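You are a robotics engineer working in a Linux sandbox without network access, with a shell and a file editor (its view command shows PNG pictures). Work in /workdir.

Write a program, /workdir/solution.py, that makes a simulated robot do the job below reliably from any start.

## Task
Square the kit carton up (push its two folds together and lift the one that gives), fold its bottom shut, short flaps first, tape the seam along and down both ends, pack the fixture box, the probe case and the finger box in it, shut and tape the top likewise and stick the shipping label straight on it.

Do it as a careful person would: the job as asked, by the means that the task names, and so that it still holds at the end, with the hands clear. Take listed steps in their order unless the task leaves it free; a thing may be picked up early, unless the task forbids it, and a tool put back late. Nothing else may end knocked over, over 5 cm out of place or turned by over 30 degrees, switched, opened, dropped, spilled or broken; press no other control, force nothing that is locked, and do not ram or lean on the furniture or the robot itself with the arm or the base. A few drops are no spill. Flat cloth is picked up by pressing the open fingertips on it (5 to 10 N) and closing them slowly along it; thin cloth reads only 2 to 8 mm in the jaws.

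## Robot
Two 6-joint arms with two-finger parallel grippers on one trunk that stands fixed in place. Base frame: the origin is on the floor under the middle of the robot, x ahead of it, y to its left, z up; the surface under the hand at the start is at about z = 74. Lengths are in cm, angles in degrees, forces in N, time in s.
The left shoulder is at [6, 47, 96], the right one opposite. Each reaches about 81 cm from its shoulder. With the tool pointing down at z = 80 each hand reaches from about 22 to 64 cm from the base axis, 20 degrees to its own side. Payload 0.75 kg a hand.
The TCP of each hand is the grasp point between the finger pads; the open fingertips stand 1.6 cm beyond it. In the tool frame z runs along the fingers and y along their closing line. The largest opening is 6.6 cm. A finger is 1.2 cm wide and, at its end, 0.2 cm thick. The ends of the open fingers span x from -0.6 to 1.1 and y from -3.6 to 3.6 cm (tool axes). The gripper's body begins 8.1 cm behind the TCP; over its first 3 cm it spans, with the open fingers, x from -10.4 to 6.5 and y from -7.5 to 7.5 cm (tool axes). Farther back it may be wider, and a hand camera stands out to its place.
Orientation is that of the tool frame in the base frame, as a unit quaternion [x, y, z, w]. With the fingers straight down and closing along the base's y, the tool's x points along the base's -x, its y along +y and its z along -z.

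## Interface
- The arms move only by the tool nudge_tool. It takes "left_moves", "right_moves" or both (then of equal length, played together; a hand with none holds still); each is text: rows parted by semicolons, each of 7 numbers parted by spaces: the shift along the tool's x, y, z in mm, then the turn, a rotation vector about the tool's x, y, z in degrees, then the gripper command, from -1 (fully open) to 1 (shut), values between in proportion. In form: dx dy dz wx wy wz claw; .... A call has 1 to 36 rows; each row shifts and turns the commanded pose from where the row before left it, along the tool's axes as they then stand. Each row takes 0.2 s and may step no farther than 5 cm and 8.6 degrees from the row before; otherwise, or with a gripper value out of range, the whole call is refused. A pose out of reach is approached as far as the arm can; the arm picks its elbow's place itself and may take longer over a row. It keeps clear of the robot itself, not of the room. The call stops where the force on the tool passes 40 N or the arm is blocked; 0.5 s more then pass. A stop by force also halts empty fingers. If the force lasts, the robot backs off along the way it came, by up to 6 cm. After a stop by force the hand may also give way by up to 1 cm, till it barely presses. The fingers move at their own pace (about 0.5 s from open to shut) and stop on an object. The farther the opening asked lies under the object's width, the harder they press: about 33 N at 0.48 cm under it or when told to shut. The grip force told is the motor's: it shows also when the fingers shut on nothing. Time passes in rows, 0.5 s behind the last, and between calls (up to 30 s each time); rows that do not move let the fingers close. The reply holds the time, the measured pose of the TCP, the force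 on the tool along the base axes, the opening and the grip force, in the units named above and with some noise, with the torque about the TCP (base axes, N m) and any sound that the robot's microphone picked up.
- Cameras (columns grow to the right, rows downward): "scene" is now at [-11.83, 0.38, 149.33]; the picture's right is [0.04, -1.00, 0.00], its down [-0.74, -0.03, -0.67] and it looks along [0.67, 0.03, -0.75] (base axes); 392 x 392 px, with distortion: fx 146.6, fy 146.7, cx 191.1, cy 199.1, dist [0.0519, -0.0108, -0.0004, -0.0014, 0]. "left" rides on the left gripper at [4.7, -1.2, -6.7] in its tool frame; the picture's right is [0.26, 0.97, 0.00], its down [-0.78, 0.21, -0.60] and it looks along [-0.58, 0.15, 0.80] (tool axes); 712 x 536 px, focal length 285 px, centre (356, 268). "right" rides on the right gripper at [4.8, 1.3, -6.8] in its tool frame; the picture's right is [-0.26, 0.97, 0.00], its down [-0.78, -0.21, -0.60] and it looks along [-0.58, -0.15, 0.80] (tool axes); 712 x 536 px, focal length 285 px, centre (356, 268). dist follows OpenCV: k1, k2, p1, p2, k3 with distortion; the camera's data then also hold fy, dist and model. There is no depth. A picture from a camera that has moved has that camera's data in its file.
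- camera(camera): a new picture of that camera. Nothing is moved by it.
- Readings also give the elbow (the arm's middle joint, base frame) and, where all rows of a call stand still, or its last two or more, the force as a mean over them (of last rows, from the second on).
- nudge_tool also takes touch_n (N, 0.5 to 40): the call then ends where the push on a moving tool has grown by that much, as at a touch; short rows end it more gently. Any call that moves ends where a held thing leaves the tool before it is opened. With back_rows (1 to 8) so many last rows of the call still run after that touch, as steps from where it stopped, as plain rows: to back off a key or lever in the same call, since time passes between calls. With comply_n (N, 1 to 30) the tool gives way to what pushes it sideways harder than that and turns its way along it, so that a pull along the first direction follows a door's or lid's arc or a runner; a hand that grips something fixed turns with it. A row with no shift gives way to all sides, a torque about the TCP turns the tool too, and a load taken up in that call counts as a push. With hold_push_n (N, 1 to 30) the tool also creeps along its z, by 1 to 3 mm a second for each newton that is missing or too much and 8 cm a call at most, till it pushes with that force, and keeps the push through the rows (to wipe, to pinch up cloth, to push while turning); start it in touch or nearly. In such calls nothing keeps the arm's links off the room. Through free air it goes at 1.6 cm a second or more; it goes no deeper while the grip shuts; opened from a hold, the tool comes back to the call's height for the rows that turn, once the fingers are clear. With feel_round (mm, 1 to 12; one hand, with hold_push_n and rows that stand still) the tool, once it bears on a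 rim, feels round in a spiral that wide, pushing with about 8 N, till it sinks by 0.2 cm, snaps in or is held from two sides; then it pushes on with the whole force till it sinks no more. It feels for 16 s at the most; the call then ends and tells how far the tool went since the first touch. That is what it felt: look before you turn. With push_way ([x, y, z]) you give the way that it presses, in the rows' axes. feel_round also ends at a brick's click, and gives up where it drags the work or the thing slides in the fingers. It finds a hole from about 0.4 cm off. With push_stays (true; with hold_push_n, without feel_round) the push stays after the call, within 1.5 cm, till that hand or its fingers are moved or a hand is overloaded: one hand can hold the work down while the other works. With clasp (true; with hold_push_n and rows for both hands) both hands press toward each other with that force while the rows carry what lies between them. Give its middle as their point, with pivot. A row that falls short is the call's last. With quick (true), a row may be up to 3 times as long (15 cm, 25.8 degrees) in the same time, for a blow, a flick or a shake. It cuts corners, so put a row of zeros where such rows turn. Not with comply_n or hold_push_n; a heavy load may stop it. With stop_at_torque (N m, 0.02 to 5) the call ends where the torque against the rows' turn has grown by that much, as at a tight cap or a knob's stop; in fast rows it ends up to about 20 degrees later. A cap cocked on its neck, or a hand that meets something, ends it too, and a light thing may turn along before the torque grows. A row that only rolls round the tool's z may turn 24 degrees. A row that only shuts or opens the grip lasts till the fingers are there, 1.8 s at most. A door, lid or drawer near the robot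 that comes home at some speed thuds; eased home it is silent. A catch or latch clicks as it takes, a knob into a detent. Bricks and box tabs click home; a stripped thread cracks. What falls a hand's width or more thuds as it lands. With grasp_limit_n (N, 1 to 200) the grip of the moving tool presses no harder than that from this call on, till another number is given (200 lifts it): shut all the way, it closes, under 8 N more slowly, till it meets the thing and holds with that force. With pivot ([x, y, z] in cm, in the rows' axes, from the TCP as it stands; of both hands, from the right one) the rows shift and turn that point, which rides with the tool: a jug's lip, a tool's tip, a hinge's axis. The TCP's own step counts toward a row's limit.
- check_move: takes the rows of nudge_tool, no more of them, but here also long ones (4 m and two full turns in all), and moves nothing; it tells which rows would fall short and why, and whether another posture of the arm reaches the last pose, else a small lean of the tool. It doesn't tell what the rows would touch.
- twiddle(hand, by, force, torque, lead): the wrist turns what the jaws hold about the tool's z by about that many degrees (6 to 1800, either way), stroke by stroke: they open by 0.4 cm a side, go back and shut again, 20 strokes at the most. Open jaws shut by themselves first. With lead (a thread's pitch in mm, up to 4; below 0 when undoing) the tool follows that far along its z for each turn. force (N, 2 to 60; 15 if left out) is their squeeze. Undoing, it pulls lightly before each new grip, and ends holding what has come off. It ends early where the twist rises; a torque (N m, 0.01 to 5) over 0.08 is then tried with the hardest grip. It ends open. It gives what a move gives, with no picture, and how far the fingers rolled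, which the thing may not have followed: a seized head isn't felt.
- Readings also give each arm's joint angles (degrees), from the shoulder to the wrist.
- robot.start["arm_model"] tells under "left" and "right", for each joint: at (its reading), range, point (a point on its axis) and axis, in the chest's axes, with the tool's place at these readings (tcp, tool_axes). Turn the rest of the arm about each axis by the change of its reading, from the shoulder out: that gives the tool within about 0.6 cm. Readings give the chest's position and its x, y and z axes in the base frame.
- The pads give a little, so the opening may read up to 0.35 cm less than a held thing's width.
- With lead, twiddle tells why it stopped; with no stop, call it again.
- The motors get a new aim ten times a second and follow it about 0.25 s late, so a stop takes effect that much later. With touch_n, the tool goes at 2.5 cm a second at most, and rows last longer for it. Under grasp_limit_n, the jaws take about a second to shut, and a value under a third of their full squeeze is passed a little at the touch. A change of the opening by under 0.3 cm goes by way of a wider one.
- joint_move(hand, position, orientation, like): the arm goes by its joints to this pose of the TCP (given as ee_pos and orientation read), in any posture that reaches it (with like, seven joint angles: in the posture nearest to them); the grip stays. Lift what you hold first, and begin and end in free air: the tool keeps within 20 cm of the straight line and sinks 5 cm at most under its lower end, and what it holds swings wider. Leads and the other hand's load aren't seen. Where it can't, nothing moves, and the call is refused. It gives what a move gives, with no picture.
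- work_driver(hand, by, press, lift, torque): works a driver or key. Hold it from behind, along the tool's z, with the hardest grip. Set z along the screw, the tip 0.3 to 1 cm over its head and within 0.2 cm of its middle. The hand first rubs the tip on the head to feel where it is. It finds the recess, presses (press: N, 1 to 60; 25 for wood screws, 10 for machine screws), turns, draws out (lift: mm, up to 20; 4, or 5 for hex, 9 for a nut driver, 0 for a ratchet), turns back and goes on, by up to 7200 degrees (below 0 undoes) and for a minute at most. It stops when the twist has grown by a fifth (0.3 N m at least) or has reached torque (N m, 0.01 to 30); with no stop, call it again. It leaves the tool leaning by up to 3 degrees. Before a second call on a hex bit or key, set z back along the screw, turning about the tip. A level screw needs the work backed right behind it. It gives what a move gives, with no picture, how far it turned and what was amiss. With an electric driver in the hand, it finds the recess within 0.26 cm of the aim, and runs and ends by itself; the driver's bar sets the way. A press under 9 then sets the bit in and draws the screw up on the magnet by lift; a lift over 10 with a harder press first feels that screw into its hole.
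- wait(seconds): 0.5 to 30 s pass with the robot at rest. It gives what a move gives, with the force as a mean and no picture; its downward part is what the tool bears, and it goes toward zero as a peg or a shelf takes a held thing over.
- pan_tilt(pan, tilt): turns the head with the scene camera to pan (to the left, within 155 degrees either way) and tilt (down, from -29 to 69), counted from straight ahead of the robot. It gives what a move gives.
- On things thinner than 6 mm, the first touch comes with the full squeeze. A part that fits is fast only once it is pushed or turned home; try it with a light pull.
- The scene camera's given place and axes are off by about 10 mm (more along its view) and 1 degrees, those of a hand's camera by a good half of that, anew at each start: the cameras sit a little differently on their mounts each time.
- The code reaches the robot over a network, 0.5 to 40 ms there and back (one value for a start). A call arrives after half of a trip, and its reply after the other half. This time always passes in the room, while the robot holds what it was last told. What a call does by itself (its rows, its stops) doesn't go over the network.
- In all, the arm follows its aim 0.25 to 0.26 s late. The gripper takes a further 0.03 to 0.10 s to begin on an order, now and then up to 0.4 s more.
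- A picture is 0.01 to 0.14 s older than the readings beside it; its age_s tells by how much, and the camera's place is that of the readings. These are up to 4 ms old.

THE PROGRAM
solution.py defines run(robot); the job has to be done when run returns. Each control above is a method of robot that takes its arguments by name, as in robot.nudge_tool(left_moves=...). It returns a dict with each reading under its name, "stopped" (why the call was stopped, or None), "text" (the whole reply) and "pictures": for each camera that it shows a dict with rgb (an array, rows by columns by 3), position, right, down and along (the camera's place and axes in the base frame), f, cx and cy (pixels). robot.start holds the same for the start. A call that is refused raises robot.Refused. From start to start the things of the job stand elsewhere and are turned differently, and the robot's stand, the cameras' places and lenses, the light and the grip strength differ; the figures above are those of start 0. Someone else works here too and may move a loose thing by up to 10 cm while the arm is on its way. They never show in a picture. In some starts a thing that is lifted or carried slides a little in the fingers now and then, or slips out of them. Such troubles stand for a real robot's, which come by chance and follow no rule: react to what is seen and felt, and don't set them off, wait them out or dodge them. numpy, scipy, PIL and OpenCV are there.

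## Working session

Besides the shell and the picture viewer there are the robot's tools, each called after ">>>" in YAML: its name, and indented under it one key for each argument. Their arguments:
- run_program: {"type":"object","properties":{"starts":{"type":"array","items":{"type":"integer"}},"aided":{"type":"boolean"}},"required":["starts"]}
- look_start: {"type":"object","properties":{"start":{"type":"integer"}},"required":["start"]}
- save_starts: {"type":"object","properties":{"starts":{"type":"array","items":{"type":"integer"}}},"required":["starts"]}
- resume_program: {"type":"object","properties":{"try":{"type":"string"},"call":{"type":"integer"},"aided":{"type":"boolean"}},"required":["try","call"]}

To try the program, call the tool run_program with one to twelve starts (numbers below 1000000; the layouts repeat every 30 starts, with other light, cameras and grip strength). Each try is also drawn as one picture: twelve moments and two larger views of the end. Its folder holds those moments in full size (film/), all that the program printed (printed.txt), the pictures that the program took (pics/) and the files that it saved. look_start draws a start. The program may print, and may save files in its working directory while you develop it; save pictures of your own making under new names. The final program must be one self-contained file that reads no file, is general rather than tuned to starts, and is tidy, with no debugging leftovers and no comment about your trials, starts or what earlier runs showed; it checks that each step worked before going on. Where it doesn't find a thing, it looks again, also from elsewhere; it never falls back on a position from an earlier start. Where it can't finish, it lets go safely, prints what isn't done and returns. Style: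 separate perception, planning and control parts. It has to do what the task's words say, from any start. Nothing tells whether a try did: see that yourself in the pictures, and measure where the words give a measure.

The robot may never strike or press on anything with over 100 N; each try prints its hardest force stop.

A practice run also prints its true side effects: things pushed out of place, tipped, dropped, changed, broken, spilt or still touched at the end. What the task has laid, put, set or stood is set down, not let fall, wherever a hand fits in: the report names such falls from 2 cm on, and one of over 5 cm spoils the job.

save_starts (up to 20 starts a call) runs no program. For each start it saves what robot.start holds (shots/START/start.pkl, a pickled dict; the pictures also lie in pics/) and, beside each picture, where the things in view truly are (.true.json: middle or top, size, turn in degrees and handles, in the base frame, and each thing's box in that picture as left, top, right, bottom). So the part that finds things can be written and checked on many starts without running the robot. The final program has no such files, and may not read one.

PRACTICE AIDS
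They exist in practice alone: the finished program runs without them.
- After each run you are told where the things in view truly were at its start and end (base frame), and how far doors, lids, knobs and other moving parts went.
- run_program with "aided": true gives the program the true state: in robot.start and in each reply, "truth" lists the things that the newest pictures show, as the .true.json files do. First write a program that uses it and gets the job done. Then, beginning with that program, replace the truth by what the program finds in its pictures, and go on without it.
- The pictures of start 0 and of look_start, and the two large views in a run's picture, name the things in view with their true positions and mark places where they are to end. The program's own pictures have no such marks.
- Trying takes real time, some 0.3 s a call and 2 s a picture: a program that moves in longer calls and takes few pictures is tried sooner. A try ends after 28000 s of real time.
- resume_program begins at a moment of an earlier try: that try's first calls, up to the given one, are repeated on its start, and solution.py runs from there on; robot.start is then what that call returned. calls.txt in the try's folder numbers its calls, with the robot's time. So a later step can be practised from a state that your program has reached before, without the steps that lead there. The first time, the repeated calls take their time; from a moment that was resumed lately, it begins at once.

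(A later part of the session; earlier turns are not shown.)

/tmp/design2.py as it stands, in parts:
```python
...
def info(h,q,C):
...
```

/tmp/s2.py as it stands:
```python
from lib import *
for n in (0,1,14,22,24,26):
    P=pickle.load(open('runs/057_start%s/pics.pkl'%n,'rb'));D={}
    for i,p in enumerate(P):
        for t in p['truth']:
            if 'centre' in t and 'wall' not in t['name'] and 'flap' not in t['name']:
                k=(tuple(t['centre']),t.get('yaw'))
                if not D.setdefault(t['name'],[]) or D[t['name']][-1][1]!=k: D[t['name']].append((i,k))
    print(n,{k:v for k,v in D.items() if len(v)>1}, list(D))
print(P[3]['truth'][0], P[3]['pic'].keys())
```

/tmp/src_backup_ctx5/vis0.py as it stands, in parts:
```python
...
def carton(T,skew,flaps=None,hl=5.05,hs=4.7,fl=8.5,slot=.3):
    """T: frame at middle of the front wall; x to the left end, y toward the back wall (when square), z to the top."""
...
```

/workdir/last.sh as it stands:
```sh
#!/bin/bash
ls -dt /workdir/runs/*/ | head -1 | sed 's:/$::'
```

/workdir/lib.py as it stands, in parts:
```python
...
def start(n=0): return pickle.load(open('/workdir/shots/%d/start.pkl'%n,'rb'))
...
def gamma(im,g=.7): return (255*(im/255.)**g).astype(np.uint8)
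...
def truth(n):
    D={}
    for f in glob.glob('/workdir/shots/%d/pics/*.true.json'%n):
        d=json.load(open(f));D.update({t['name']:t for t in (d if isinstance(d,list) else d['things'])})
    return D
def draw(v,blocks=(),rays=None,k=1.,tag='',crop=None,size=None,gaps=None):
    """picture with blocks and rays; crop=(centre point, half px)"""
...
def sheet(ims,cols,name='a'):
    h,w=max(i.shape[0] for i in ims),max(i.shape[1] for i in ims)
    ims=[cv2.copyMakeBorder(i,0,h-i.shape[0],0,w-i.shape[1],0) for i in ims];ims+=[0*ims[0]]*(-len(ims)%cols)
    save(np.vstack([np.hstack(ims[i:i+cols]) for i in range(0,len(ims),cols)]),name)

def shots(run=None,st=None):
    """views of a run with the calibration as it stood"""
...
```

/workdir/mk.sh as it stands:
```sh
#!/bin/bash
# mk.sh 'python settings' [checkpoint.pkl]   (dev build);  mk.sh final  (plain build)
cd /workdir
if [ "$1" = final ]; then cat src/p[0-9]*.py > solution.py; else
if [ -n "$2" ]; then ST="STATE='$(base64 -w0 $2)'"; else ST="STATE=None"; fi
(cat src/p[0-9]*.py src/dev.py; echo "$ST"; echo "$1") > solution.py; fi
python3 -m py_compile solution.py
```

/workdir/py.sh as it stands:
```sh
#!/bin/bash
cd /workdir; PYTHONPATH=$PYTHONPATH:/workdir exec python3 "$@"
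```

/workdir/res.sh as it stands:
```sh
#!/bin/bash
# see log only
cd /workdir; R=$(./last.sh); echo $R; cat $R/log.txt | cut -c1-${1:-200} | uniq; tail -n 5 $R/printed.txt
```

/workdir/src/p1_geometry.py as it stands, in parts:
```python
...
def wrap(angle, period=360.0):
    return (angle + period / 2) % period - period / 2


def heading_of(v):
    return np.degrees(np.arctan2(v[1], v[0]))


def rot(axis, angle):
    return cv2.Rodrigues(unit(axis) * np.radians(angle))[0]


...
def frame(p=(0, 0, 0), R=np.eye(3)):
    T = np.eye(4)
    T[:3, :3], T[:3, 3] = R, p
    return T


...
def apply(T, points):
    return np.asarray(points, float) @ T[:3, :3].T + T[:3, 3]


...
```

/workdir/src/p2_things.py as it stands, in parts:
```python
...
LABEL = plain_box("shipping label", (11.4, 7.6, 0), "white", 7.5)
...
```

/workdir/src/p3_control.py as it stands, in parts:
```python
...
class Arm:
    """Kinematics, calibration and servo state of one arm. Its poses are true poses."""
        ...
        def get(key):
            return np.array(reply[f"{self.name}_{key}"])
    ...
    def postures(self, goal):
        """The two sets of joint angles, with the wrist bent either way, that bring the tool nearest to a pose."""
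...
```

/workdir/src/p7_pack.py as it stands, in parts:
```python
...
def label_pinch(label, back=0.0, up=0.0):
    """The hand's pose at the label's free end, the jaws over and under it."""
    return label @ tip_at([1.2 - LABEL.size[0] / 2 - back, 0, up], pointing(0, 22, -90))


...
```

View /workdir/runs/068_start1/film.png

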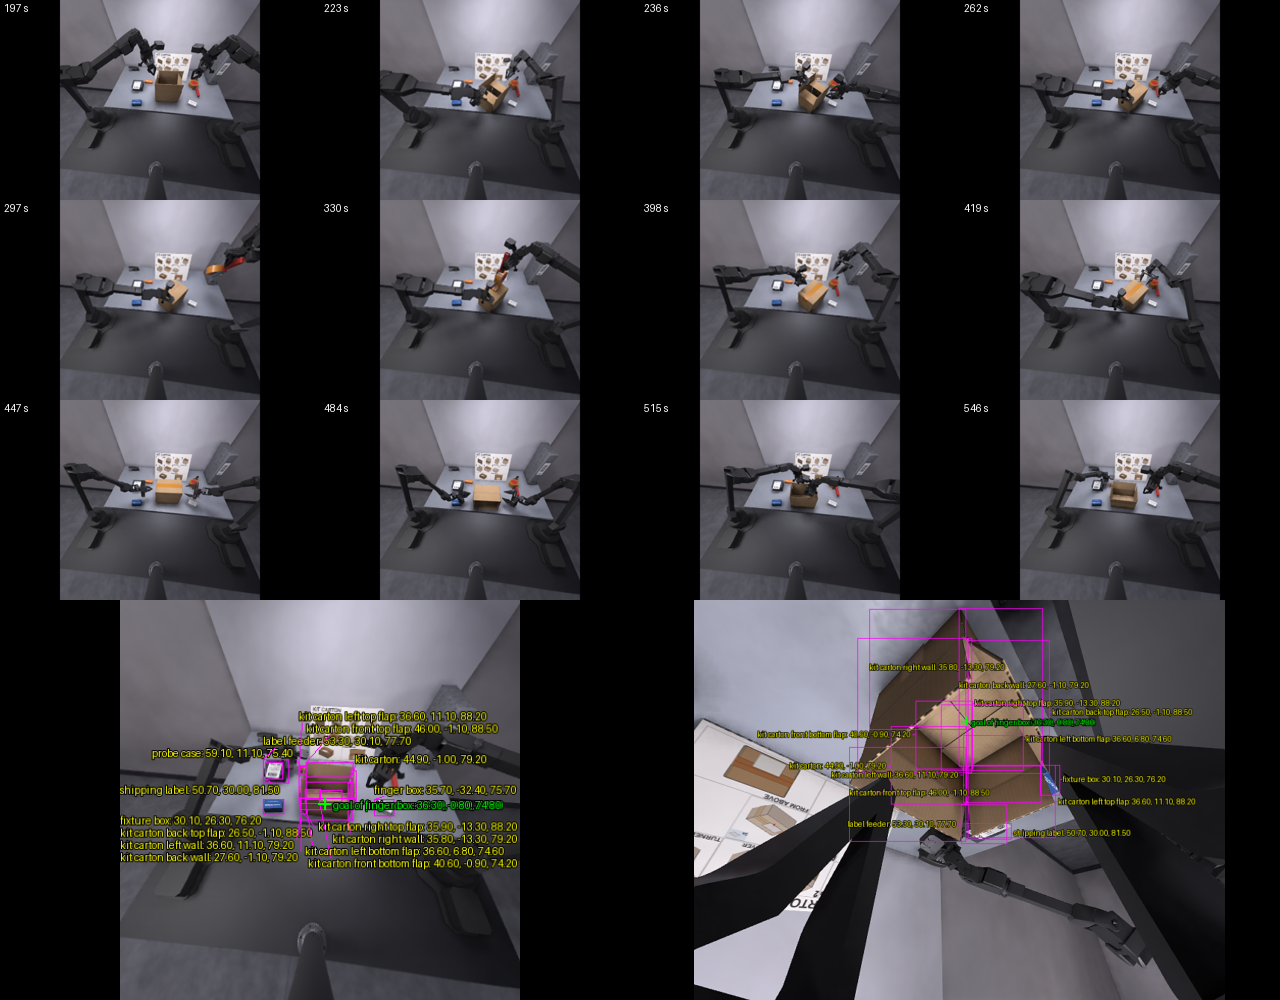

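```bash
cd /workdir && ls runs/068_start1 runs/068_start1/film | head -50; cat dry.py; cat > v/s3.py <<'E'
from lib import *
T=truth(1)
for k,t in T.items():
    if 'kit' not in k: print(k,{a:b for a,b in t.items() if a not in('name','box')})
E
./py.sh v/s3.py
```

```text
runs/068_start1:
calls.txt
ck_4.pkl
ck_5.pkl
ck_6.pkl
ck_7.pkl
ck_8.pkl
ck_t.pkl
film
film.png
log.txt
pics
pics.pkl
printed.txt
solution.py

runs/068_start1/film:
00_197s.png
01_223s.png
02_236s.png
03_262s.png
04_297s.png
05_330s.png
06_398s.png
07_419s.png
08_447s.png
09_484s.png
10_515s.png
11_546s.png
# dry run of the job with an ideal robot and ideal sight: dry.py layouts [first step, last step]
from lib import *
import traceback,collections
src=open('/workdir/src/dev.py').read();exec(src[src.index('def hand_points'):src.index('def audit')])
import lib;G=lib.__dict__
def sdist(P,blocks):
    d=np.full(len(P),99.)
    for T,h in blocks:
        q=abs(apply(inv(T),P))-h;d=np.minimum(d,np.linalg.norm(np.maximum(q,0),axis=1)+np.minimum(q.max(1),0))
    return d
def dense(a,q,w):
    P,r=arm_points(a,q,w);T=a.chain(q)[0]
    E=np.array([[x,y,z] for x in (-3,3) for y in np.linspace(-7.5,7.5,9) for z in (-8,-11)]+[[x,y,z] for x in (-10.4,-8,-6) for y in (-2.2,0,2.2) for z in (-9,-11,-13.5)])
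    return np.r_[P,apply(T,E)],np.r_[r,np.zeros(len(E))]
GUNS=pickle.load(open('/tmp/guns.pkl','rb'));GUNS[29]=frame([52,-38,76.9],rot(Z,10));GUNS[7][0,3]=64
FREE={'travel','raise_gun','return_gun','grasp_gun','peel_label','survey','let_go'}
def dry(n,lo=0,hi=99):
    st=start(n);T=truth(n);worst=collections.defaultdict(lambda:(99,));poses={'tape gun':GUNS[n]}
    for th in (PROBE_CASE,FINGER_BOX,FIXTURE_BOX,LABEL):
        t=T.get(th.name) or truth(0)[th.name];poses[th.name]=frame([*t['centre'][:2],th.height],rot(Z,wrap(t['yaw']+(90 if th is LABEL else 0),180)))
    obst={th.name:[(poses[th.name],th.size/2)] for th in (PROBE_CASE,FINGER_BOX,FIXTURE_BOX)}
    obst['tape gun']=[(GUNS[n]@frame([3.6,.9,0]),(5,5,2.9)),(GUNS[n]@frame([-9,-1.65,0]),(6.3,1,1.5))]
    obst['feeder']=[(poses['shipping label']@frame([2.6,0,-3.8]),(6,5.5,3.6))];obst['leaflet']=[(frame([max(64.6,T['kit carton']['centre'][0]+20,(71 if n==1 else 0)),-3,74],rot(Y,12))@frame([3,0,14]),(3,28,14))]
    S=dict(step='',held=0,rows={h:[] for h in HANDS})
    class Fake:
        Refused=RuntimeError;start=st
        def __getattr__(s,name):
            def f(**k):
                r=dict(st,text='heard: snap',stopped=None);m=job.m;fn=[f.name for f in traceback.extract_stack()]
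                fn=[x for x in fn if x not in('f','call','move','go','play','grip','settle','jump','<lambda>')];key=S['step']+' '+'/'.join(fn[-2:] if fn[-1]=='travel' else fn[-1:])
                R={h:S['rows'][h] or [a.goal_angles] for h,a in m.arms.items()};moving=[h for h in HANDS if S['rows'][h]];S['rows']={h:[] for h in HANDS}
                def note(kind,v,*x):
                    if v<worst[key,kind][0]: worst[key,kind]=(v,*x)
                for i in range(max(map(len,R.values())) if lo<=int(S['step'] or 0)<=hi else 0):
                    Q={h:R[h][min(i,len(R[h])-1)] for h in HANDS};PT={h:dense(a,Q[h],(1-a.claw)*3.3) for h,a in m.arms.items()}
                    for h in moving:
                        a=m.arms[h];P,rad=PT[h];note(h[0]+' margin',a.margin(Q[h])/2,Q[h].round().astype(int))
                        def near(nm,B): d=sdist(P,B)-rad;j=d.argmin();note(h[0]+nm,d[j],'part',apply(inv(a.chain(Q[h])[0]),P[j]).round(),'at',P[j].round())
                        if fn[-1] in FREE and job.carton and fn[-2]!='lock_square': near(' carton',job.carton.blocks())
                        for nm,B in obst.items():
                            if not(nm=='tape gun' and 'gun' in fn[-1] or nm=='tape gun' and a.load[0] or 'pack_box' in fn and nm==S.get('box') or nm=='feeder' and fn[-1]=='peel_label'): near(' '+nm,B)
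                    (P,r1),(Q2,r2)=PT.values();D=np.linalg.norm(P[:,None]-Q2,axis=2)-r1[:,None]-r2;j=np.unravel_index(D.argmin(),D.shape);note('arms',D[j],apply(inv(m.left.chain(Q['left'])[0]),P[j[0]]).round(),apply(inv(m.right.chain(Q['right'])[0]),Q2[j[1]]).round(),P[j[0]].round())
                for h,a in m.arms.items():
                    q=a.goal_angles;T=a.forward(q);w=(1-a.claw)*3.3
                    if w==0: w=2.2 if 'seal' in fn else S['held']
                    r[h+'_ee_pos']=T[:3,3];r[h+'_orientation']=Rotation.from_matrix(T[:3,:3]).as_quat();r[h+'_joint angles']=np.insert(q,2,0);r[h+'_gripper_width']=w
                return r
            return f
    def row(a,goal,push):
        a.goal,a.goal_angles,a.push=goal,a.inverse(goal,a.goal_angles),push;S['rows'][a.name].append(a.goal_angles);return ''
    Arm.row=row;Sight.view=lambda s,n:None
    def ft(v,th,mid,span,allowed=None):
        S['held']=th.size[1];S['box']=th.name
        if th is LABEL and mid[2]>83: return job.carton.place@frame([LABEL_OFFSET,0,job.carton.lid],rot(Z,-90)),1
        return poses[th.name],1
    G.update(find_thing=ft,fit_carton=lambda V,g,l=6:(g[0],1),search=lambda v,t,g,*a:(g,1),tape_shows=lambda *a:[1],**FAKES)
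    job=Job(Fake());t=T['kit carton'];job.carton=Carton(on_table(*t['centre'][:2],t['yaw']+90)@frame(-HALF_WIDTH*Y))
    for a in job.m.arms.values(): job.m.jump(a,HOME)
    for k,(name,step) in list(enumerate(job.steps()))[1:hi+1]:
        S['step']=str(k)
        try: step()
        except Failure as e: print(n,k,'FAIL',e)
        if name.startswith('pack'): obst.pop(name[9:])
        if 'short' in name: job.carton=replace(job.carton,place=shifted(job.carton.place,[1.2,.8,0])@frame(R=rot(Z,1)))
    return {k:v for k,v in worst.items() if v[0]<1.5}
FAKES={}
if __name__=='__main__':
    from multiprocessing import Pool
    N=eval(sys.argv[1]);ar=[int(x) for x in sys.argv[2:]];O=collections.defaultdict(list)
    for n,w in zip(N,Pool(2).starmap(dry,[(n,*ar) for n in N])):
        for k,v in w.items(): O[k].append((round(v[0],1),n,*v[1:]))
    for k in sorted(O,key=lambda k:(int(k[0].split()[0]) if k[0][0]!=' ' else 0,k)):
        v=sorted(O[k],key=lambda x:x[0]);print(*k,'|',' '.join('%s:%s'%(x[1],x[0]) for x in v[:6]),'(%d)'%len(v),*v[0][2:])
fixture box {'centre': [30.1, 26.3, 76.2], 'size': [9.5, 5.5, 4.5], 'yaw': 98.0, 'tilt': 0, 'foot_top_z': [74.0, 78.5]}
probe case {'centre': [63.9, 19.1, 75.4], 'size': [10.5, 4.2, 2.8], 'yaw': -93.0, 'tilt': 0, 'foot_top_z': [74.0, 76.8]}
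finger box {'centre': [35.7, -32.4, 75.7], 'size': [8.0, 5.0, 3.4], 'yaw': -115.0, 'tilt': 0, 'foot_top_z': [74.0, 77.4]}
shipping label {'centre': [50.7, 30.0, 81.5], 'size': [7.6, 11.4, 0.0], 'yaw': -88.0, 'tilt': 0, 'foot_top_z': [81.4, 81.6]}
label feeder {'centre': [53.3, 30.1, 77.7], 'size': [12.0, 11.8, 7.5], 'yaw': -88.0, 'tilt': 0, 'foot_top_z': [74.0, 81.5]}
```

```bash
cd /workdir && ls runs/068_start1/pics | tail -8; tail -n 6 runs/068_start1/calls.txt | cut -c1-200; cat > v/s3.py <<'E'
from lib import *
V=shots()
for v in V[-3:]: print(v.n,v.info['cam'])
im=cv2.imread('runs/068_start1/film/11_546s.png')[...,::-1]
print(im.shape)
h=im.shape[0]
c=im[int(h*.28):int(h*.56),int(h*.2):int(h*.56)]
sheet([cv2.resize(gamma(c),(690,536),interpolation=cv2.INTER_CUBIC),draw(V[-1])],2)
E
./py.sh v/s3.py
```

```text
323_left.json
323_left.png
324_right.json
324_right.png
329_scene.json
329_scene.png
334_left.json
334_left.png
290 539.5 s nudge_tool
291 540.5 s nudge_tool
292 540.5 s camera
293 542.3 s nudge_tool
294 544.5 s nudge_tool
295 546.2 s nudge_tool
282 right
287 scene
292 left
(400, 640, 3)
```

View /workdir/v/a.png

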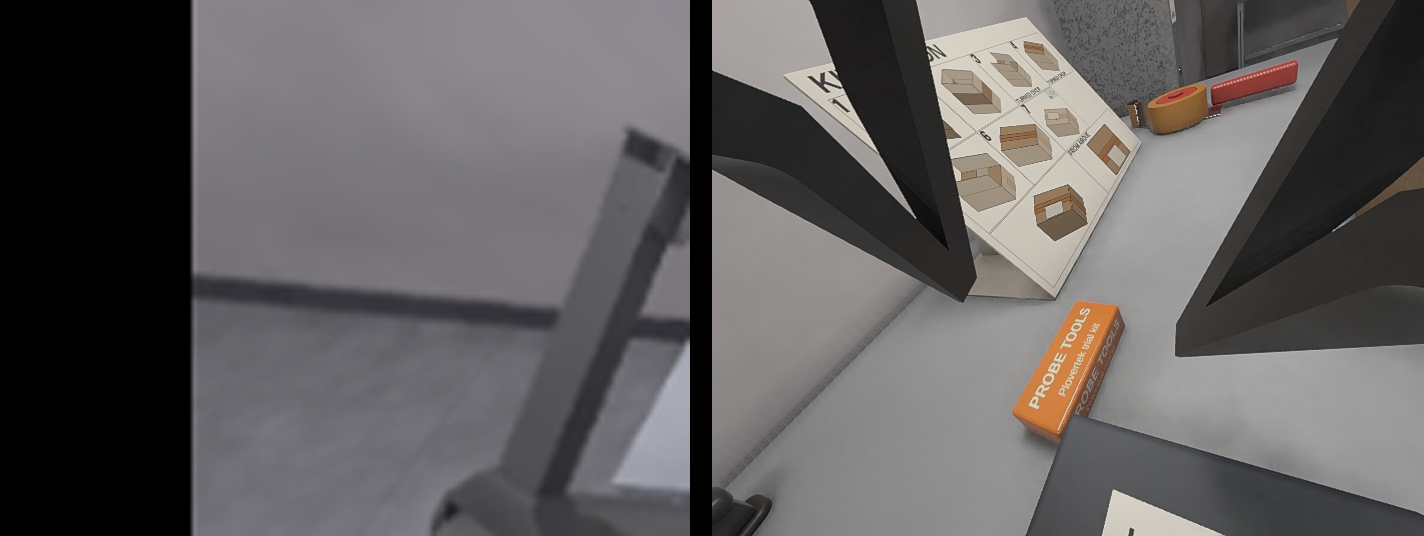

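```bash
cd /workdir; ./mk.sh 'VERBOSE={"gun","pack_box"};TRIES=4' runs/068_start1/ck_8.pkl
```

```text
(no output)
```

>>> resume_program:
  try: "068_start1"
  call: 282
  aided: true

```text
start 1: the program ran to its end; ended at 1046 s after 339 calls; force stops 0; side effects: none; picture: runs/069_start1/film.png
truly, at the start (base frame, cm): kit carton middle [43.0, 3.5, 74.2], turned -90.0 degrees; fixture box middle [30.1, 26.3, 76.2], turned 98.0 degrees; kit carton inside top [38.5, 3.5, 82.8], turned -90.0 degrees; probe case middle [63.9, 19.1, 75.4], turned -93.0 degrees; finger box middle [35.7, -32.4, 75.7], turned -115.0 degrees; shipping label middle [50.7, 30.0, 81.5], turned -88.0 degrees; kit carton back bottom flap middle [33.6, -13.5, 75.2], turned to 0.0 degrees (shut 90.0, open 0.0); kit carton back wall middle [43.0, -13.5, 75.2], turned to 178.0 degrees (shut 90.0, open 0.0); label feeder middle [53.3, 30.1, 77.7], turned -88.0 degrees; kit carton left wall middle [43.0, 7.0, 74.9], turned to 2.0 degrees (shut 90.0, open 0.0); kit carton left bottom flap middle [34.0, 7.0, 74.9], turned to 0.0 degrees (shut 90.0, open 0.0); kit carton front bottom flap middle [33.6, 3.5, 74.2], turned to 0.0 degrees (shut 90.0, open 0.0); kit carton left top flap middle [52.0, 7.0, 74.9], turned to 0.0 degrees (shut 90.0, open 0.0); kit carton back top flap middle [52.4, -13.5, 75.2], turned to 0.0 degrees (shut 90.0, open 0.0); kit carton front top flap middle [52.4, 3.5, 74.2], turned to 0.0 degrees (shut 90.0, open 0.0)
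truly, at the end (base frame, cm): kit carton middle [46.6, -3.6, 79.2], turned -63.0 degrees; shipping label middle [50.7, 30.0, 81.5], turned -88.0 degrees; kit carton left top flap middle [35.6, -0.7, 83.9], turned to 90.2 degrees (shut 90.0, open 0.0); kit carton back top flap middle [35.2, -10.0, 84.3], turned to 90.1 degrees (shut 90.0, open 0.0); kit carton right top flap middle [42.4, -14.9, 83.8], turned to 90.9 degrees (shut 90.0, open 0.0); kit carton left wall middle [33.5, 3.1, 79.2], turned to 87.7 degrees (shut 90.0, open 0.0); kit carton front top flap middle [42.7, -5.5, 84.3], turned to 90.3 degrees (shut 90.0, open 0.0); kit carton back wall middle [31.4, -12.0, 79.2], turned to 92.3 degrees (shut 90.0, open 0.0); kit carton right wall middle [44.5, -18.6, 79.2], turned to 87.7 degrees (shut 90.0, open 0.0); label feeder middle [53.3, 30.1, 77.7], turned -88.0 degrees
truly, parts that move: kit carton back bottom flap turns from 90 (shut) to 0 (open) degrees: 0 at the start, -1.4 to 90.3 on the way, 90 at the end; kit carton back wall turns from 90 (shut) to 0 (open) degrees: 178 at the start, 92.3 to 178 on the way, 92.3 at the end; kit carton left wall turns from 90 (shut) to 0 (open) degrees: 2 at the start, 2 to 87.7 on the way, 87.7 at the end; kit carton left bottom flap turns from 90 (shut) to 0 (open) degrees: 0 at the start, 0 to 91.9 on the way, 89.8 at the end; kit carton front bottom flap turns from 90 (shut) to 0 (open) degrees: 0 at the start, -1.4 to 90.3 on the way, 90 at the end; kit carton left top flap turns from 90 (shut) to 0 (open) degrees: 0 at the start, 0 to 172 on the way, 90.2 at the end; kit carton back top flap turns from 90 (shut) to 0 (open) degrees: 0 at the start, -35 to 90.3 on the way, 90.1 at the end; kit carton front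 top flap turns from 90 (shut) to 0 (open) degrees: 0 at the start, -36.4 to 90.3 on the way, 90.3 at the end
Trying to pack the probe case: the probe case isn't in the jaws.
Trying to rub the label down: the label isn't on the carton.
Trying to rub the label down: the label isn't on the carton.
```

```bash
cd /workdir && ./res.sh 200
```

```text
/workdir/runs/069_start1
STEP 8 pack the probe case call 282 t=0
  #287 see probe case scene 0.78 [65.1 18.6 75.4] -91 t0 | ([63.9, 19.1, 75.4], -93.0, 0)
  #292 see probe case hand 0.57 [64.5 19.4 75.4] 89 t0 | ([63.9, 19.1, 75.4], -93.0, 0)
     #293 pack_box l p[64.1 19.4 82.4] e[-0.1 -0.3 0.1] 0d F[-10 4 1] w6.5 | bt=-14 fb=90 ft=-15 lb=90 lw=88 [36.2 -1.4 79.2]
     #298 pack_box l p[64.1 19.5 76.5] e[-0. -0.1 0.3] 0d F[-7 4 10] w6.6 | bt=-14 fb=90 ft=-15 lb=90 lw=88 [36.2 -1.4 79.2]
     #299 pack_box l p[64.1 19.5 76.1] e[-0. -0.2 -0.1] 0d F[-2 2 4] w0.0 | bt=-14 fb=90 ft=-15 lb=90 lw=88 [36.2 -1.4 79.2]
FAIL the probe case isn't in the jaws
     #299 l p[64.1 19.5 76.1] e[-0. -0.2 -0.1] 0d F[-2 2 4] w0.0 r p[ 28.2 -15.9 105.9] e[0.3 0.2 0. ] 0d F[ 0 -1 -1] w6.5 | bt=-14 fb=90 ft=-15 lb=90 lw=88 [36.2 -1.4 79.2]
STEP 8 pack the probe case call 303 t=555
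  #309 see probe case scene 0.38 [57.3 12.6 75.4] 35 t0 | ([59.1, 11.1, 75.4], -93.0, 0)
  #315 see probe case hand 0.77 [59.7 11.  75.4] 87 t0 | ([59.1, 11.1, 75.4], -93.0, 0)
  #320 see probe case hand 0.62 [59.7 11.1 75.4] -92 t0 | ([59.1, 11.1, 75.4], -93.0, 0)
     #321 pack_box l p[59.5 11.6 82.4] e[0.2 0.2 0.1] 0d F[-9 6 1] w6.6 | bb=90 bt=-14 fb=90 ft=-15 lb=90 lw=88
     #326 pack_box l p[59.1 11.2 76.6] e[-0.2 -0.2 0.3] 0d F[-9 6 4] w6.6 | bb=90 bt=-14 fb=90 ft=-15 lb=90 lw=88
     #327 pack_box l p[59.2 11.1 76.8] e[-0.1 -0.3 0.5] 0d F[-8 5 4] w4.6 | bb=90 bt=-14 fb=90 ft=-15 lb=90 lw=88
     #328 pack_box l p[59. 11.1 82.2] e[-0.3 -0.3 -0.1] 0d F[ 0 0 -4] w4.3 | bb=90 bt=-14 fb=90 ft=-15 lb=90 lw=88
     #336 pack_box l p[34.4 -1.1 80.3] e[-0.3 -0.4 0.6] 1d F[ 0 -1 1] w4.3 | bb=90 bt=-14 fb=90 ft=-15 lb=90 lw=88 rb=90 [36.2 -1.4 79.2]
     #337 pack_box l p[34.5 -1.3 78.9] e[-0.2 -0.5 1.1] 1d F[-2 3 8] w4.3 | bb=90 bt=-14 fb=90 ft=-15 lb=90 lw=88 rb=90 [36.2 -1.4 79.2]
     #338 pack_box l p[34.3 -1. 78. ] e[-0.4 -0.2 0.3] 1d F[-4 5 1] w5.1 | bb=90 bt=-14 fb=90 ft=-15 lb=90 lw=88 rb=90 [36.2 -1.4 79.2]
     #339 pack_box l p[34.6 -1.1 81.9] e[-0. -0.3 0.3] 1d F[ 0 0 -4] w5.1 | bb=90 bt=-14 fb=90 ft=-15 lb=90 lw=88 rb=90 [36.2 -1.4 79.2]
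     #340 pack_box l p[34.5 -0.9 99.1] e[-0.2 -0.2 0.8] 1d F[-8 10 -4] w5.1 | bb=90 bt=-14 fb=90 ft=-15 lb=90 lw=88 [36.2 -1.4 79.2]
  #346 fit 2 0.98 (36.9 -1.5) -4.1 t3 sh88 [90 89 92 92] [-16 -15 2 -1] | bb=90 bt=-14 ft=-15 lb=90 lw=88 rb=90 [36.2 -1.4 79.2]
STEP 9 pack the finger box call 350 t=615
  #358 see finger box scene 0.75 [ 35.6 -32.6  75.7] 63 t0 | ([35.7, -32.4, 75.7], -115.0, 0)
  #366 see finger box hand 0.76 [ 36.  -32.6  75.7] 65 t0 | ([35.7, -32.4, 75.7], -115.0, 0)
     #367 pack_box r p[ 35.8 -32.8 82.5] e[-0. 0. -0.1] 0d F[-3 -2 1] w6.5 | bb=90 fb=90 ft=-15 lw=88 rb=90 [36.2 -1.4 79.2]
     #368 pack_box r p[ 35.6 -32.9 76.5] e[-0.3 -0.1 -0.1] 1d F[1 1 2] w6.5 | bb=90 bt=-14 fb=90 lw=88 rb=90 [36.2 -1.4 79.2]
     #369 pack_box r p[ 35.6 -32.9 76.4] e[-0.2 -0.1 -0.2] 0d F[0 0 5] w4.9 | bb=90 bt=-14 fb=90 lw=88 rb=90 [36.2 -1.4 79.2]
     #370 pack_box r p[ 35.9 -32.8 82.5] e[ 0. 0.1 -0.1] 0d F[ 0 0 -4] w4.9 | bb=90 fb=90 ft=-15 lw=88 rb=90 [36.2 -1.4 79.2]
     #376 pack_box r p[39.2 -2. 79.9] e[ 0. -0.1 -0.1] 0d F[1 0 1] w4.9 | bb=90 bt=-14 fb=90 ft=-15 lb=90 lw=88 rb=90 [36.2 -1.4 79.2]
     #377 pack_box r p[39.2 -2.1 78. ] e[ 0.1 -0.2 0. ] 0d F[1 1 3] w4.9 | bb=90 bt=-14 fb=90 ft=-15 lb=90 lw=88 rb=90 [36.2 -1.4 79.2]
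     #378 pack_box r p[39.2 -2.4 77.9] e[ 0.1 -0.5 -0.2] 1d F[-2 -4 2] w5.9 | bb=90 bt=-14 fb=90 ft=-15 lb=90 lw=88 rb=90 [36.2 -1.4 79.2]
     #379 pack_box r p[39.2 -2.2 81.7] e[ 0.1 -0.3 -0.2] 1d F[-1 0 -4] w5.9 | bb=90 bt=-14 fb=90 ft=-15 lb=90 lw=88 rb=90 [36.2 -1.4 79.2]
     #380 pack_box r p[39.2 -1.9 98.1] e[ 0. 0. -0.2] 0d F[ 0 0 -3] w5.9 | bb=90 bt=-14 fb=90 ft=-15 lw=88 rb=90 [36.2 -1.4 79.2]
  #386 fit 2 1.00 (36.9 -1.4) -4.2 t3 sh88 [90 89 92 92] [-16 -15 2 -1] | bb=90 bt=-14 ft=-15 lb=90 lw=88 rb=90 [36.2 -1.4 79.2]
STEP 10 pack the fixture box call 393 t=667
  #398 see fixture box scene 0.85 [30.8 26.3 76.2] -83 t0 | ([30.1, 26.3, 76.2], 98.0, 0)
  #402 see fixture box hand 0.81 [31.1 26.2 76.2] -83 t0 | ([30.1, 26.3, 76.2], 98.0, 0)
     #403 pack_box l p[31. 26.6 83.8] e[ 0. -0.2 0.2] 0d F[-3 2 0] w6.5 | bb=90 bt=-14 fb=90 lb=90 lw=88 [36.2 -1.4 79.2]
     #406 pack_box l p[31. 27. 77.5] e[-0. 0.3 -0.1] 1d F[0 0 2] w6.5 | bb=90 bt=-14 fb=90 lb=90 lw=88 [36.2 -1.4 79.2]
     #407 pack_box l p[31. 27. 77.5] e[ 0. 0.2 -0.1] 0d F[2 1 7] w5.5 | bb=90 bt=-14 fb=90 lb=90 lw=88 [36.2 -1.4 79.2]
     #408 pack_box l p[31.2 27. 83.6] e[ 0.2 0.3 -0. ] 1d F[ 0 0 -6] w5.5 | bb=90 bt=-14 fb=90 lb=90 lw=88 [36.2 -1.4 79.2]
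     #413 pack_box l p[39. -1.4 83.8] e[ 0.2 0.2 -0.1] 0d F[0 1 0] w5.5 | bb=90 bt=-14 fb=90 ft=-15 lb=90 lw=88 rb=90 [36.2 -1.4 79.2]
     #414 pack_box l p[39.1 -1.4 81.9] e[ 0.3 0.2 -0. ] 0d F[ 0 -1 1] w5.5 | bb=90 bt=-14 fb=90 ft=-15 lb=90 lw=88 rb=90 [36.2 -1.4 79.2]
     #415 pack_box l p[39.1 -1.2 81.6] e[ 0.3 0.4 -0.3] 1d F[-2 4 0] w6.4 | bb=90 bt=-14 fb=90 ft=-15 lb=90 lw=88 rb=90 [36.2 -1.4 79.2]
     #416 pack_box l p[39.1 -1.5 85.6] e[ 0.3 0.1 -0.2] 0d F[ 0 0 -3] w6.4 | bb=90 bt=-14 fb=90 ft=-15 lb=90 lw=88 rb=90 [36.2 -1.4 79.2]
     #417 pack_box l p[39.2 -1.3 98.6] e[0.4 0.2 0.3] 1d F[-6 10 -2] w6.4 | bb=90 bt=-14 fb=90 ft=-15 lb=90 lw=88 [36.2 -1.4 79.2]
  #423 fit 2 1.00 (36.9 -1.5) -4.2 t3 sh88 [90 89 92 92] [-16 -15 2 -1] | bb=90 bt=-14 fb=90 ft=-15 lb=90 lw=88 rb=90 [36.2 -1.4 79.2]
STEP 11 fold the top's short flaps call 428 t=713
  #433 fit 1 1.00 scene [-0.18 -0.13]
  #444 fit 2 0.94 (37.6 -10.5) 48.2 t3 sh88 [90 89 92 92] [-15 -15 92 92] | bt=-14 fb=90 ft=-15 lb=90 lt=90 lw=88 rb=90 rt=91 [ 36.8 -10.4  79.2]
STEP 12 shut and tape the top call 444 t=747
  #449 fit 1 0.78 scene [-0.66  0.24]
   AUDIT #450 right margin 2 at [ 49.  13. 125. -26.   2.  26.] step 6
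   AUDIT #453 right margin 2 at [ 49.  13. 125. -26.   2.  26.] step 12
  #458 fit 1 0.89 (38.3 -9.6) 47.4 t3 sh87 [90 89 92 92] [90 90 92 92] | bt=90 fb=90 ft=90 lb=90 lt=90 lw=88 rb=90 rt=91 [37.7 -9.4 79.2]
  #463 see tape gun scene 0.60 [ 61.8 -38.8  76.9] -0 t0 | ([62.1, -38.5, 76.9], 0.0, 0)
  #467 see tape gun hand 0.66 [ 62.4 -39.   76.9] -1 t0 | ([62.1, -38.5, 76.9], 0.0, 0)
     #476 F[-1.6  0.6  1.8] w2.19 nom[-15.5 -36.6   6.4] t60 true[ -9.5 -24.6   2.8] t78 sw-32
     #478 F[-0.7 -0.   0.5] w2.19 nom[  0.4 -16.    4.3] t100 true[  1.2 -16.2   4.4] t99 sw-2
     #479 F[-0.6  0.1  1.6] w2.19 nom[  0.1 -15.9   4. ] t100 true[  0.7 -16.    4.1] t100 sw-1
  held [0.07 0.   0.01] [ 0.    1.46 -0.  ]
  #480 see tape gun hand 0.74 [ 55.  -24.9 106.2] 129 t91 | ([55.3, -25.0, 101.6], 131.0, 91)
  CK t call 480 grip 20.6
     #482 F[-0.7  0.2  0.8] w2.19 nom[  0.1 -15.   -4.4] t113 true[  0.3 -15.4  -4.2] t112 sw0
   #483 ! heard: rip
     #483 F[ 1.6  5.9 -2.7] w2.35 nom[ -0.3 -11.5  -2.9] t120 true[  0.  -13.6  -4.5] t113 sw1
   #484 ! heard: rip, rip
     #484 F[ 1.3  5.9 -1.5] w2.35 nom[ -0.3 -11.5   0.3] t121 true[  0.  -13.7  -1.3] t113 sw1
     #485 F[-1.5 -0.3  3.2] w2.20 nom[  0.1 -10.3   1.6] t97 true[  0.1 -10.7   1.4] t96 sw1
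   #486 ! heard: rip, rip, rip, rip
     #486 F[ 0.2  1.4 -7.9] w2.20 nom[-0.2 -0.1  1.2] t89 true[-0.2 -0.   1.1] t90 sw0
   AUDIT #488 left margin 9 at [ 60.  24. 103.  18.   9. -19.] step 40
   #490 ! heard: rip, rip, rip
     #491 F[ 0.1 -0.  -0.3] w2.20 nom[ 0.1 15.5  1.1] t72 true[-0.2 15.3  1. ] t72 sw0
   #492 ! heard: rip
     #492 F[ 2.5 -5.7 -1.3] w2.29 nom[-0.3 12.7 -0.2] t31 true[-0.3 13.6 -1.7] t37 sw0
   #493 ! heard: rip, rip
     #493 F[ 2.5 -6.4 -2.9] w2.31 nom[-0.5 12.6 -3.3] t31 true[-0.6 13.5 -4.8] t37 sw0
   #494 ! heard: snap, rip, snap, rip, snap
     #494 F[ 3.  -6.8 -3.3] w2.46 nom[-0.6 12.1 -3.3] t36 true[-1.9 13.7 -5.2] t44 sw4
   AUDIT #495 arms 2.5 apart
     #495 F[0.8 0.6 0. ] w2.28 nom[-0.1 15.   3.4] t69 true[-0.9 16.4  2.9] t74 sw3
     #496 F[-0.8  1.1  2.3] w2.18 nom[  0.1 -12.3   5. ] t90 true[ -0.4 -12.1   4.6] t90 sw2
     #499 F[0.1 0.5 0.8] w2.18 nom[-16.2 -36.4   5.9] t61 true[ -9.6 -25.8   2.3] t76 sw-32
     #500 F[ 0.4  0.2 -2.2] w2.17 nom[  2.1 -53.9  -6.4] t45 true[  9.  -45.5 -12.3] t59 sw-42
  #515 fit 2 0.97 (38.4 -9.6) 48.8 t3 sh88 [90 89 92 92] [91 90 92 92] | bt=90 ft=90 lt=90 lw=88 rt=91 [37.7 -9.5 79.2]
  tape [1. 1. 1.]
STEP 13 set the carton straight call 515 t=913
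  #523 fit 1 0.91 scene [-0.26  0.14]
   AUDIT #525 left margin 3 at [ 59.  23. 114. -11.   3.  11.] step 64
   #525 ! left hand out of reach, approached as far as the arm can: row 7 (row 7: the arm can't take that pose from this posture; short by 0.5 cm and 4.0 degrees)
  #535 fit 2 0.97 (39.6 -7.9) 25.9 t3 sh87 [90 89 92 92] [92 89 92 92] | bt=90 ft=90 lt=90 lw=88 rt=91 [39.  -7.8 79.2]
STEP 14 stick the label on call 535 t=942
  #543 see shipping label scene 0.90 [51.8 29.8 81.5] 1 t0 | ([50.7, 30.0, 81.5], -88.0, 0)
  #551 see shipping label hand 0.59 [51.7 29.7 81.5] 1 t0 | ([50.7, 30.0, 81.5], -88.0, 0)
   #554 ! left hand out of reach, approached as far as the arm can: row 12 (row 12: the arm would meet the robot's body; short by 0.0 cm and 6.0 degrees)
   #558 ! left hand out of reach, approached as far as the arm can: row 1 (row 1: the arm would meet the robot's body; short by 0.9 cm and 2.0 degrees)
   #559 ! left hand out of reach, approached as far as the arm can: row 1 (row 1: the arm would meet the robot's body; short by 1.7 cm and 4.0 degrees)
   #562 ! left hand out of reach, approached as far as the arm can: row 1 (row 1: the arm would meet the robot's body; short by 1.8 cm and 4.0 degrees)
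   #563 ! left hand out of reach, approached as far as the arm can: row 1 (row 1: the arm would meet the robot's body; short by 1.8 cm and 4.0 degrees)
   #564 ! left hand out of reach, approached as far as the arm can: row 1 (row 1: the arm would meet the robot's body; short by 1.8 cm and 4.0 degrees)
   #565 ! left hand out of reach, approached as far as the arm can: row 1 (row 1: the arm would meet the robot's body; short by 0.7 cm and 0.0 degrees)
   #566 ! left hand out of reach, approached as far as the arm can: row 1 (row 1: the arm would meet the robot's body; short by 1.9 cm and 4.0 degrees)
   #567 ! left hand out of reach, approached as far as the arm can: row 1 (row 1: the arm would meet the robot's body; short by 1.9 cm and 4.0 degrees)
   #568 ! left hand out of reach, approached as far as the arm can: row 1 (row 1: the arm would meet the robot's body; short by 2.0 cm and 4.0 degrees)
   #569 ! left hand out of reach, approached as far as the arm can: row 1 (row 1: the arm would meet the robot's body; short by 2.0 cm and 4.0 degrees)
STEP 15 rub the label down call 586 t=1016
  #596 fit 2 0.97 (39.6 -7.9) 26.1 t3 sh88 [90 89 92 92] [92 89 92 92] | bt=90 ft=90 lt=90 lw=88 rt=91 [39.  -7.8 79.2]
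  #596 see shipping label hand 0.01 [ 46.3 -16.7  84.5] 4 t0 | ([50.7, 30.0, 81.5], -88.0, 0)
  #596 see shipping label hand 0.05 [ 30.9 -17.3  84.5] -88 t0 | ([50.7, 30.0, 81.5], -88.0, 0)
FAIL the label isn't on the carton
     #596 l p[ 31.1 7.7 105.9] e[-0. 0. -0.1] 0d F[ 5 -6 3] w6.5 r p[ 28.8 -22.2 105.9] e[ 0.2 -0.2 0. ] 4d F[3 4 3] w6.6 | bt=90 ft=90 lt=90 lw=88 rt=91 [39.  -7.8 79.2]
STEP 15 rub the label down call 600 t=1030
  #608 fit 2 0.97 (39.6 -7.9) 26.1 t3 sh88 [90 89 92 92] [93 89 92 92] | bt=90 ft=90 lt=90 lw=88 rt=91 [39.  -7.8 79.2]
  #608 see shipping label hand 0.02 [ 42.5 -15.1  84.5] -92 t0 | ([50.7, 30.0, 81.5], -88.0, 0)
  #608 see shipping label hand 0.06 [ 31.5 -17.9  84.5] -110 t0 | ([50.7, 30.0, 81.5], -88.0, 0)
FAIL the label isn't on the carton
     #608 l p[ 31.1 7.6 106.1] e[-0. -0.1 0.1] 0d F[-2 3 -2] w6.5 r p[ 28.6 -22.1 105.9] e[-0. -0.1 0.1] 0d F[3 4 2] w6.6 | bt=90 ft=90 lt=90 lw=88 rt=91 [39.  -7.8 79.2]
STEP 15 rub the label down call 612 t=1040
  #621 fit 2 0.97 (39.6 -7.9) 26.2 t3 sh88 [90 89 92 92] [93 89 92 92] | bt=90 ft=90 lt=90 lw=88 rt=91 [39.  -7.8 79.2]
  #621 see shipping label hand 0.03 [ 42.3 -15.5  84.5] -89 t0 | ([50.7, 30.0, 81.5], -88.0, 0)
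  #621 see shipping label hand 0.24 [35.2  3.4 84.5] 78 t0 | ([50.7, 30.0, 81.5], -88.0, 0)
FAIL the label isn't on the carton
     #621 l p[ 31.2 7.7 106.1] e[ 0.1 -0. 0.1] 0d F[-4 5 -3] w6.5 r p[ 28.8 -21.9 105.8] e[ 0.2 0.1 -0.1] 0d F[-3 -3 -2] w6.6 | bt=90 ft=90 lt=90 lw=88 rt=91 [39.  -7.8 79.2]
calls 621 t 1046.3 cpu 23
Trying to pack the probe case: the probe case isn't in the jaws.
Trying to rub the label down: the label isn't on the carton.
Trying to rub the label down: the label isn't on the carton.
```

```bash
cd /workdir && cat v/s2.py; cat > v/s3.py <<'E'
from lib import *
V=[v for v in shots() if 500<v.n<540 and v.camera.arm]
print([(v.n,v.info['cam']) for v in V])
sheet([draw(v,crop=(apply(v.carton.place,[0,0,7]),200),size=460) for v in V],3)
E
./py.sh v/s3.py
```

```text
from lib import *
ims=[]
def wall(v,c,s):
    P=c.place@frame([0,s*12.35,c.lid-5],np.array([s*-X,Z,s*Y]).T)
    return grid(u8(1.5*v.unrolled(P,7,6,24)),7,6,24)
V=shots();c=V[-1].carton;ims+=[wall(V[-3],c,-1),wall(V[-2],c,1)]
V=shots('runs/064_start1');c=V[-1].carton;ims+=[wall(V[-2],c,1)]
sheet(ims,3)
[(509, 'right'), (514, 'left'), (515, 'right'), (534, 'left'), (535, 'right')]
```

View /workdir/v/a.png

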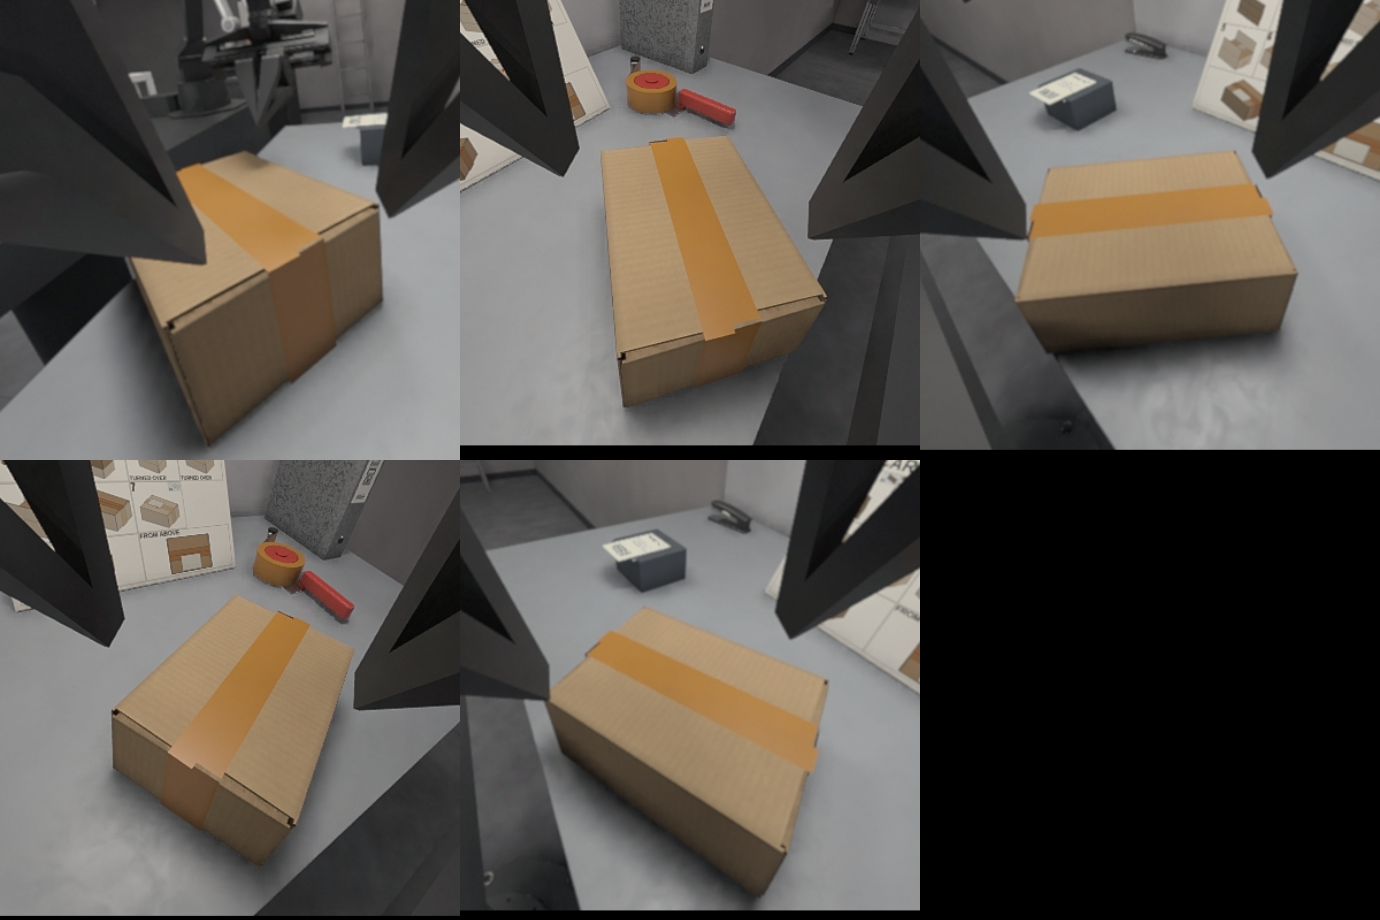

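```bash
cd /workdir; cat > v/s3.py <<'E'
from lib import *
for n in range(30):
    st=start(n);T=truth(n);a=Arm('left',st);t=T.get('shipping label')
    L=frame([*t['centre'][:2],LABEL.height],rot(Z,wrap(t['yaw']+90,180)))
    o=[]
    for back,up in((0,0),(5,1),(12.4,8)):
        q=a.postures(label_pinch(L,back,up))[0];o.append(q.round().astype(int))
    print(n,L[:2,3],round(heading_of(L[:3,0])),*o)
E
./py.sh v/s3.py; grep -n "" runs/069_start1/calls.txt | sed -n 551,556p
```

```text
0 [60.7 31.7] -17 [ 15  34 125 177  47 -89] [ 14  28 136 177  53 -89] [ 13   5 153 175  46 -88]
1 [50.7 30. ] 2 [  41   30  137 -132   59 -100] [  50   26  144 -125   62  -98] [  67    5  153 -101   62 -114]
2 [55.4 30.3] -16 [  21   31  135 -174   54  -91] [  22   26  146 -173   60  -91] [  25    0  162 -169   50  -94]
3 [62.3 26.9] -35 [  9  37 115 145  44 -73] [  6  32 126 143  49 -76] [ -2  12 140 130  47 -67]
4 [64.3 28.8] -5 [  25   38  113 -151   42 -104] [  28   32  125 -150   47 -102] [  35   12  140 -139   45 -109]
5 [57.6 31.2] 11 [  37   35  121 -122   53 -112] [  43   31  128 -116   57 -110] [  56   14  137  -99   60 -121]
6 [59.6 26.5] 11 [  40   39  110 -113   52 -120] [  47   35  118 -109   56 -118] [  58   19  126  -94   60 -127]
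7 [66.  27.9] 21 [  37   48   90  -98   53 -136] [  42   43   97  -96   56 -133] [  52   30  105  -86   63 -139]
8 [58.9 26.4] -24 [ 19  34 125 174  47 -88] [ 18  28 136 173  53 -88] [ 16   5 153 170  46 -86]
9 [55.8 38.9] 0 [  18   30  138 -160   56  -94] [  22   26  148 -157   62  -93] [  32   -1  162 -142   53 -102]
10 [59.4 30.9] -9 [  23   33  127 -163   49  -96] [  25   28  138 -161   54  -95] [  31    5  153 -152   48 -101]
11 [60.6 26.5] -24 [ 18  35 122 172  45 -87] [ 17  29 133 172  51 -87] [ 15   7 149 168  45 -85]
12 [63.4 25.6] 22 [  41   48   90  -94   56 -136] [  47   44   97  -91   60 -134] [  57   31  103  -81   67 -140]
13 [61.  27.1] -24 [ 17  35 121 171  45 -86] [ 16  30 133 170  50 -87] [ 13   7 149 165  45 -84]
14 [53.7 28.3] -27 [ 16  30 137 168  56 -87] [ 14  26 147 166  61 -88] [  7  -1 163 156  51 -82]
15 [65.9 26. ] 28 [  40   53   78  -86   60 -144] [  46   49   84  -84   64 -142] [  55   38   89  -76   71 -146]
16 [58.1 26.8] 29 [  46   45   96  -87   64 -133] [  53   43   99  -82   68 -132] [  63   32  101  -73   76 -139]
17 [63.6 25.5] -23 [ 19  38 115 174  40 -87] [ 18  32 126 174  46 -87] [ 17  10 143 171  42 -86]
18 [60.7 26.6] -19 [  22   35  122 -177   45  -91] [  22   29  133 -176   51  -91] [  23    7  150 -175   44  -92]
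19 [59.1 28.3] 35 [  45   48   90  -82   67 -136] [  51   46   92  -78   71 -135] [  60   37   92  -70   80 -142]
20 [58.9 31.6] 34 [  42   44   98  -87   64 -131] [  48   42  101  -82   68 -131] [  58   32  102  -72   76 -138]
21 [62.2 29.4] 31 [  41   48   90  -88   62 -136] [  47   45   94  -84   66 -135] [  56   34   98  -75   73 -141]
22 [64.2 26.8] -17 [  21   38  114 -175   40  -93] [  21   32  126 -175   46  -92] [  22   11  143 -172   42  -94]
23 [62.7 26.2] 7 [  36   41  107 -120   47 -120] [  42   36  116 -117   52 -117] [  52   19  127 -103   54 -126]
24 [58.1 28. ] -19 [  21   33  128 -178   49  -91] [  21   28  139 -177   55  -91] [  22    4  155 -176   47  -92]
25 [53.1 30.4] -30 [ 10  30 138 157  57 -85] [  5  26 148 154  62 -87] [ -7   0 162 136  54 -76]
26 [63.5 29.4] 28 [  39   47   91  -91   59 -136] [  45   44   96  -88   63 -134] [  54   32  101  -78   70 -140]
27 [54.  36.3] -15 [ 10  29 141 175  59 -89] [  9  25 152 174  65 -90] [  5  -4 167 169  52 -87]
28 [59.2 29.7] 17 [  39   39  111 -108   54 -121] [  46   35  117 -104   58 -119] [  57   20  124  -89   63 -129]
29 [59.8 32.1] -21 [ 11  33 127 168  49 -86] [  9  28 138 167  54 -87] [  5   5 154 160  47 -82]
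551:551 960.9 s camera
552:552 962.6 s nudge_tool
553:553 970.5 s nudge_tool
554:554 973.4 s nudge_tool
555:555 974.4 s nudge_tool
556:556 975.3 s nudge_tool
```

```bash
cd /workdir && cat > v/s3.py <<'E'
from lib import *
V=shots()
v=[v for v in V if v.n==543][0]
a=cv2.resize(gamma(v.rgb,.6),None,fx=1.8,fy=1.8,interpolation=cv2.INTER_CUBIC)
w=[v for v in V if v.n==509][0]
sheet([a,gamma(w.rgb[::-1,::-1],.55)],2)
E
./py.sh v/s3.py
```

```text
(no output)
```

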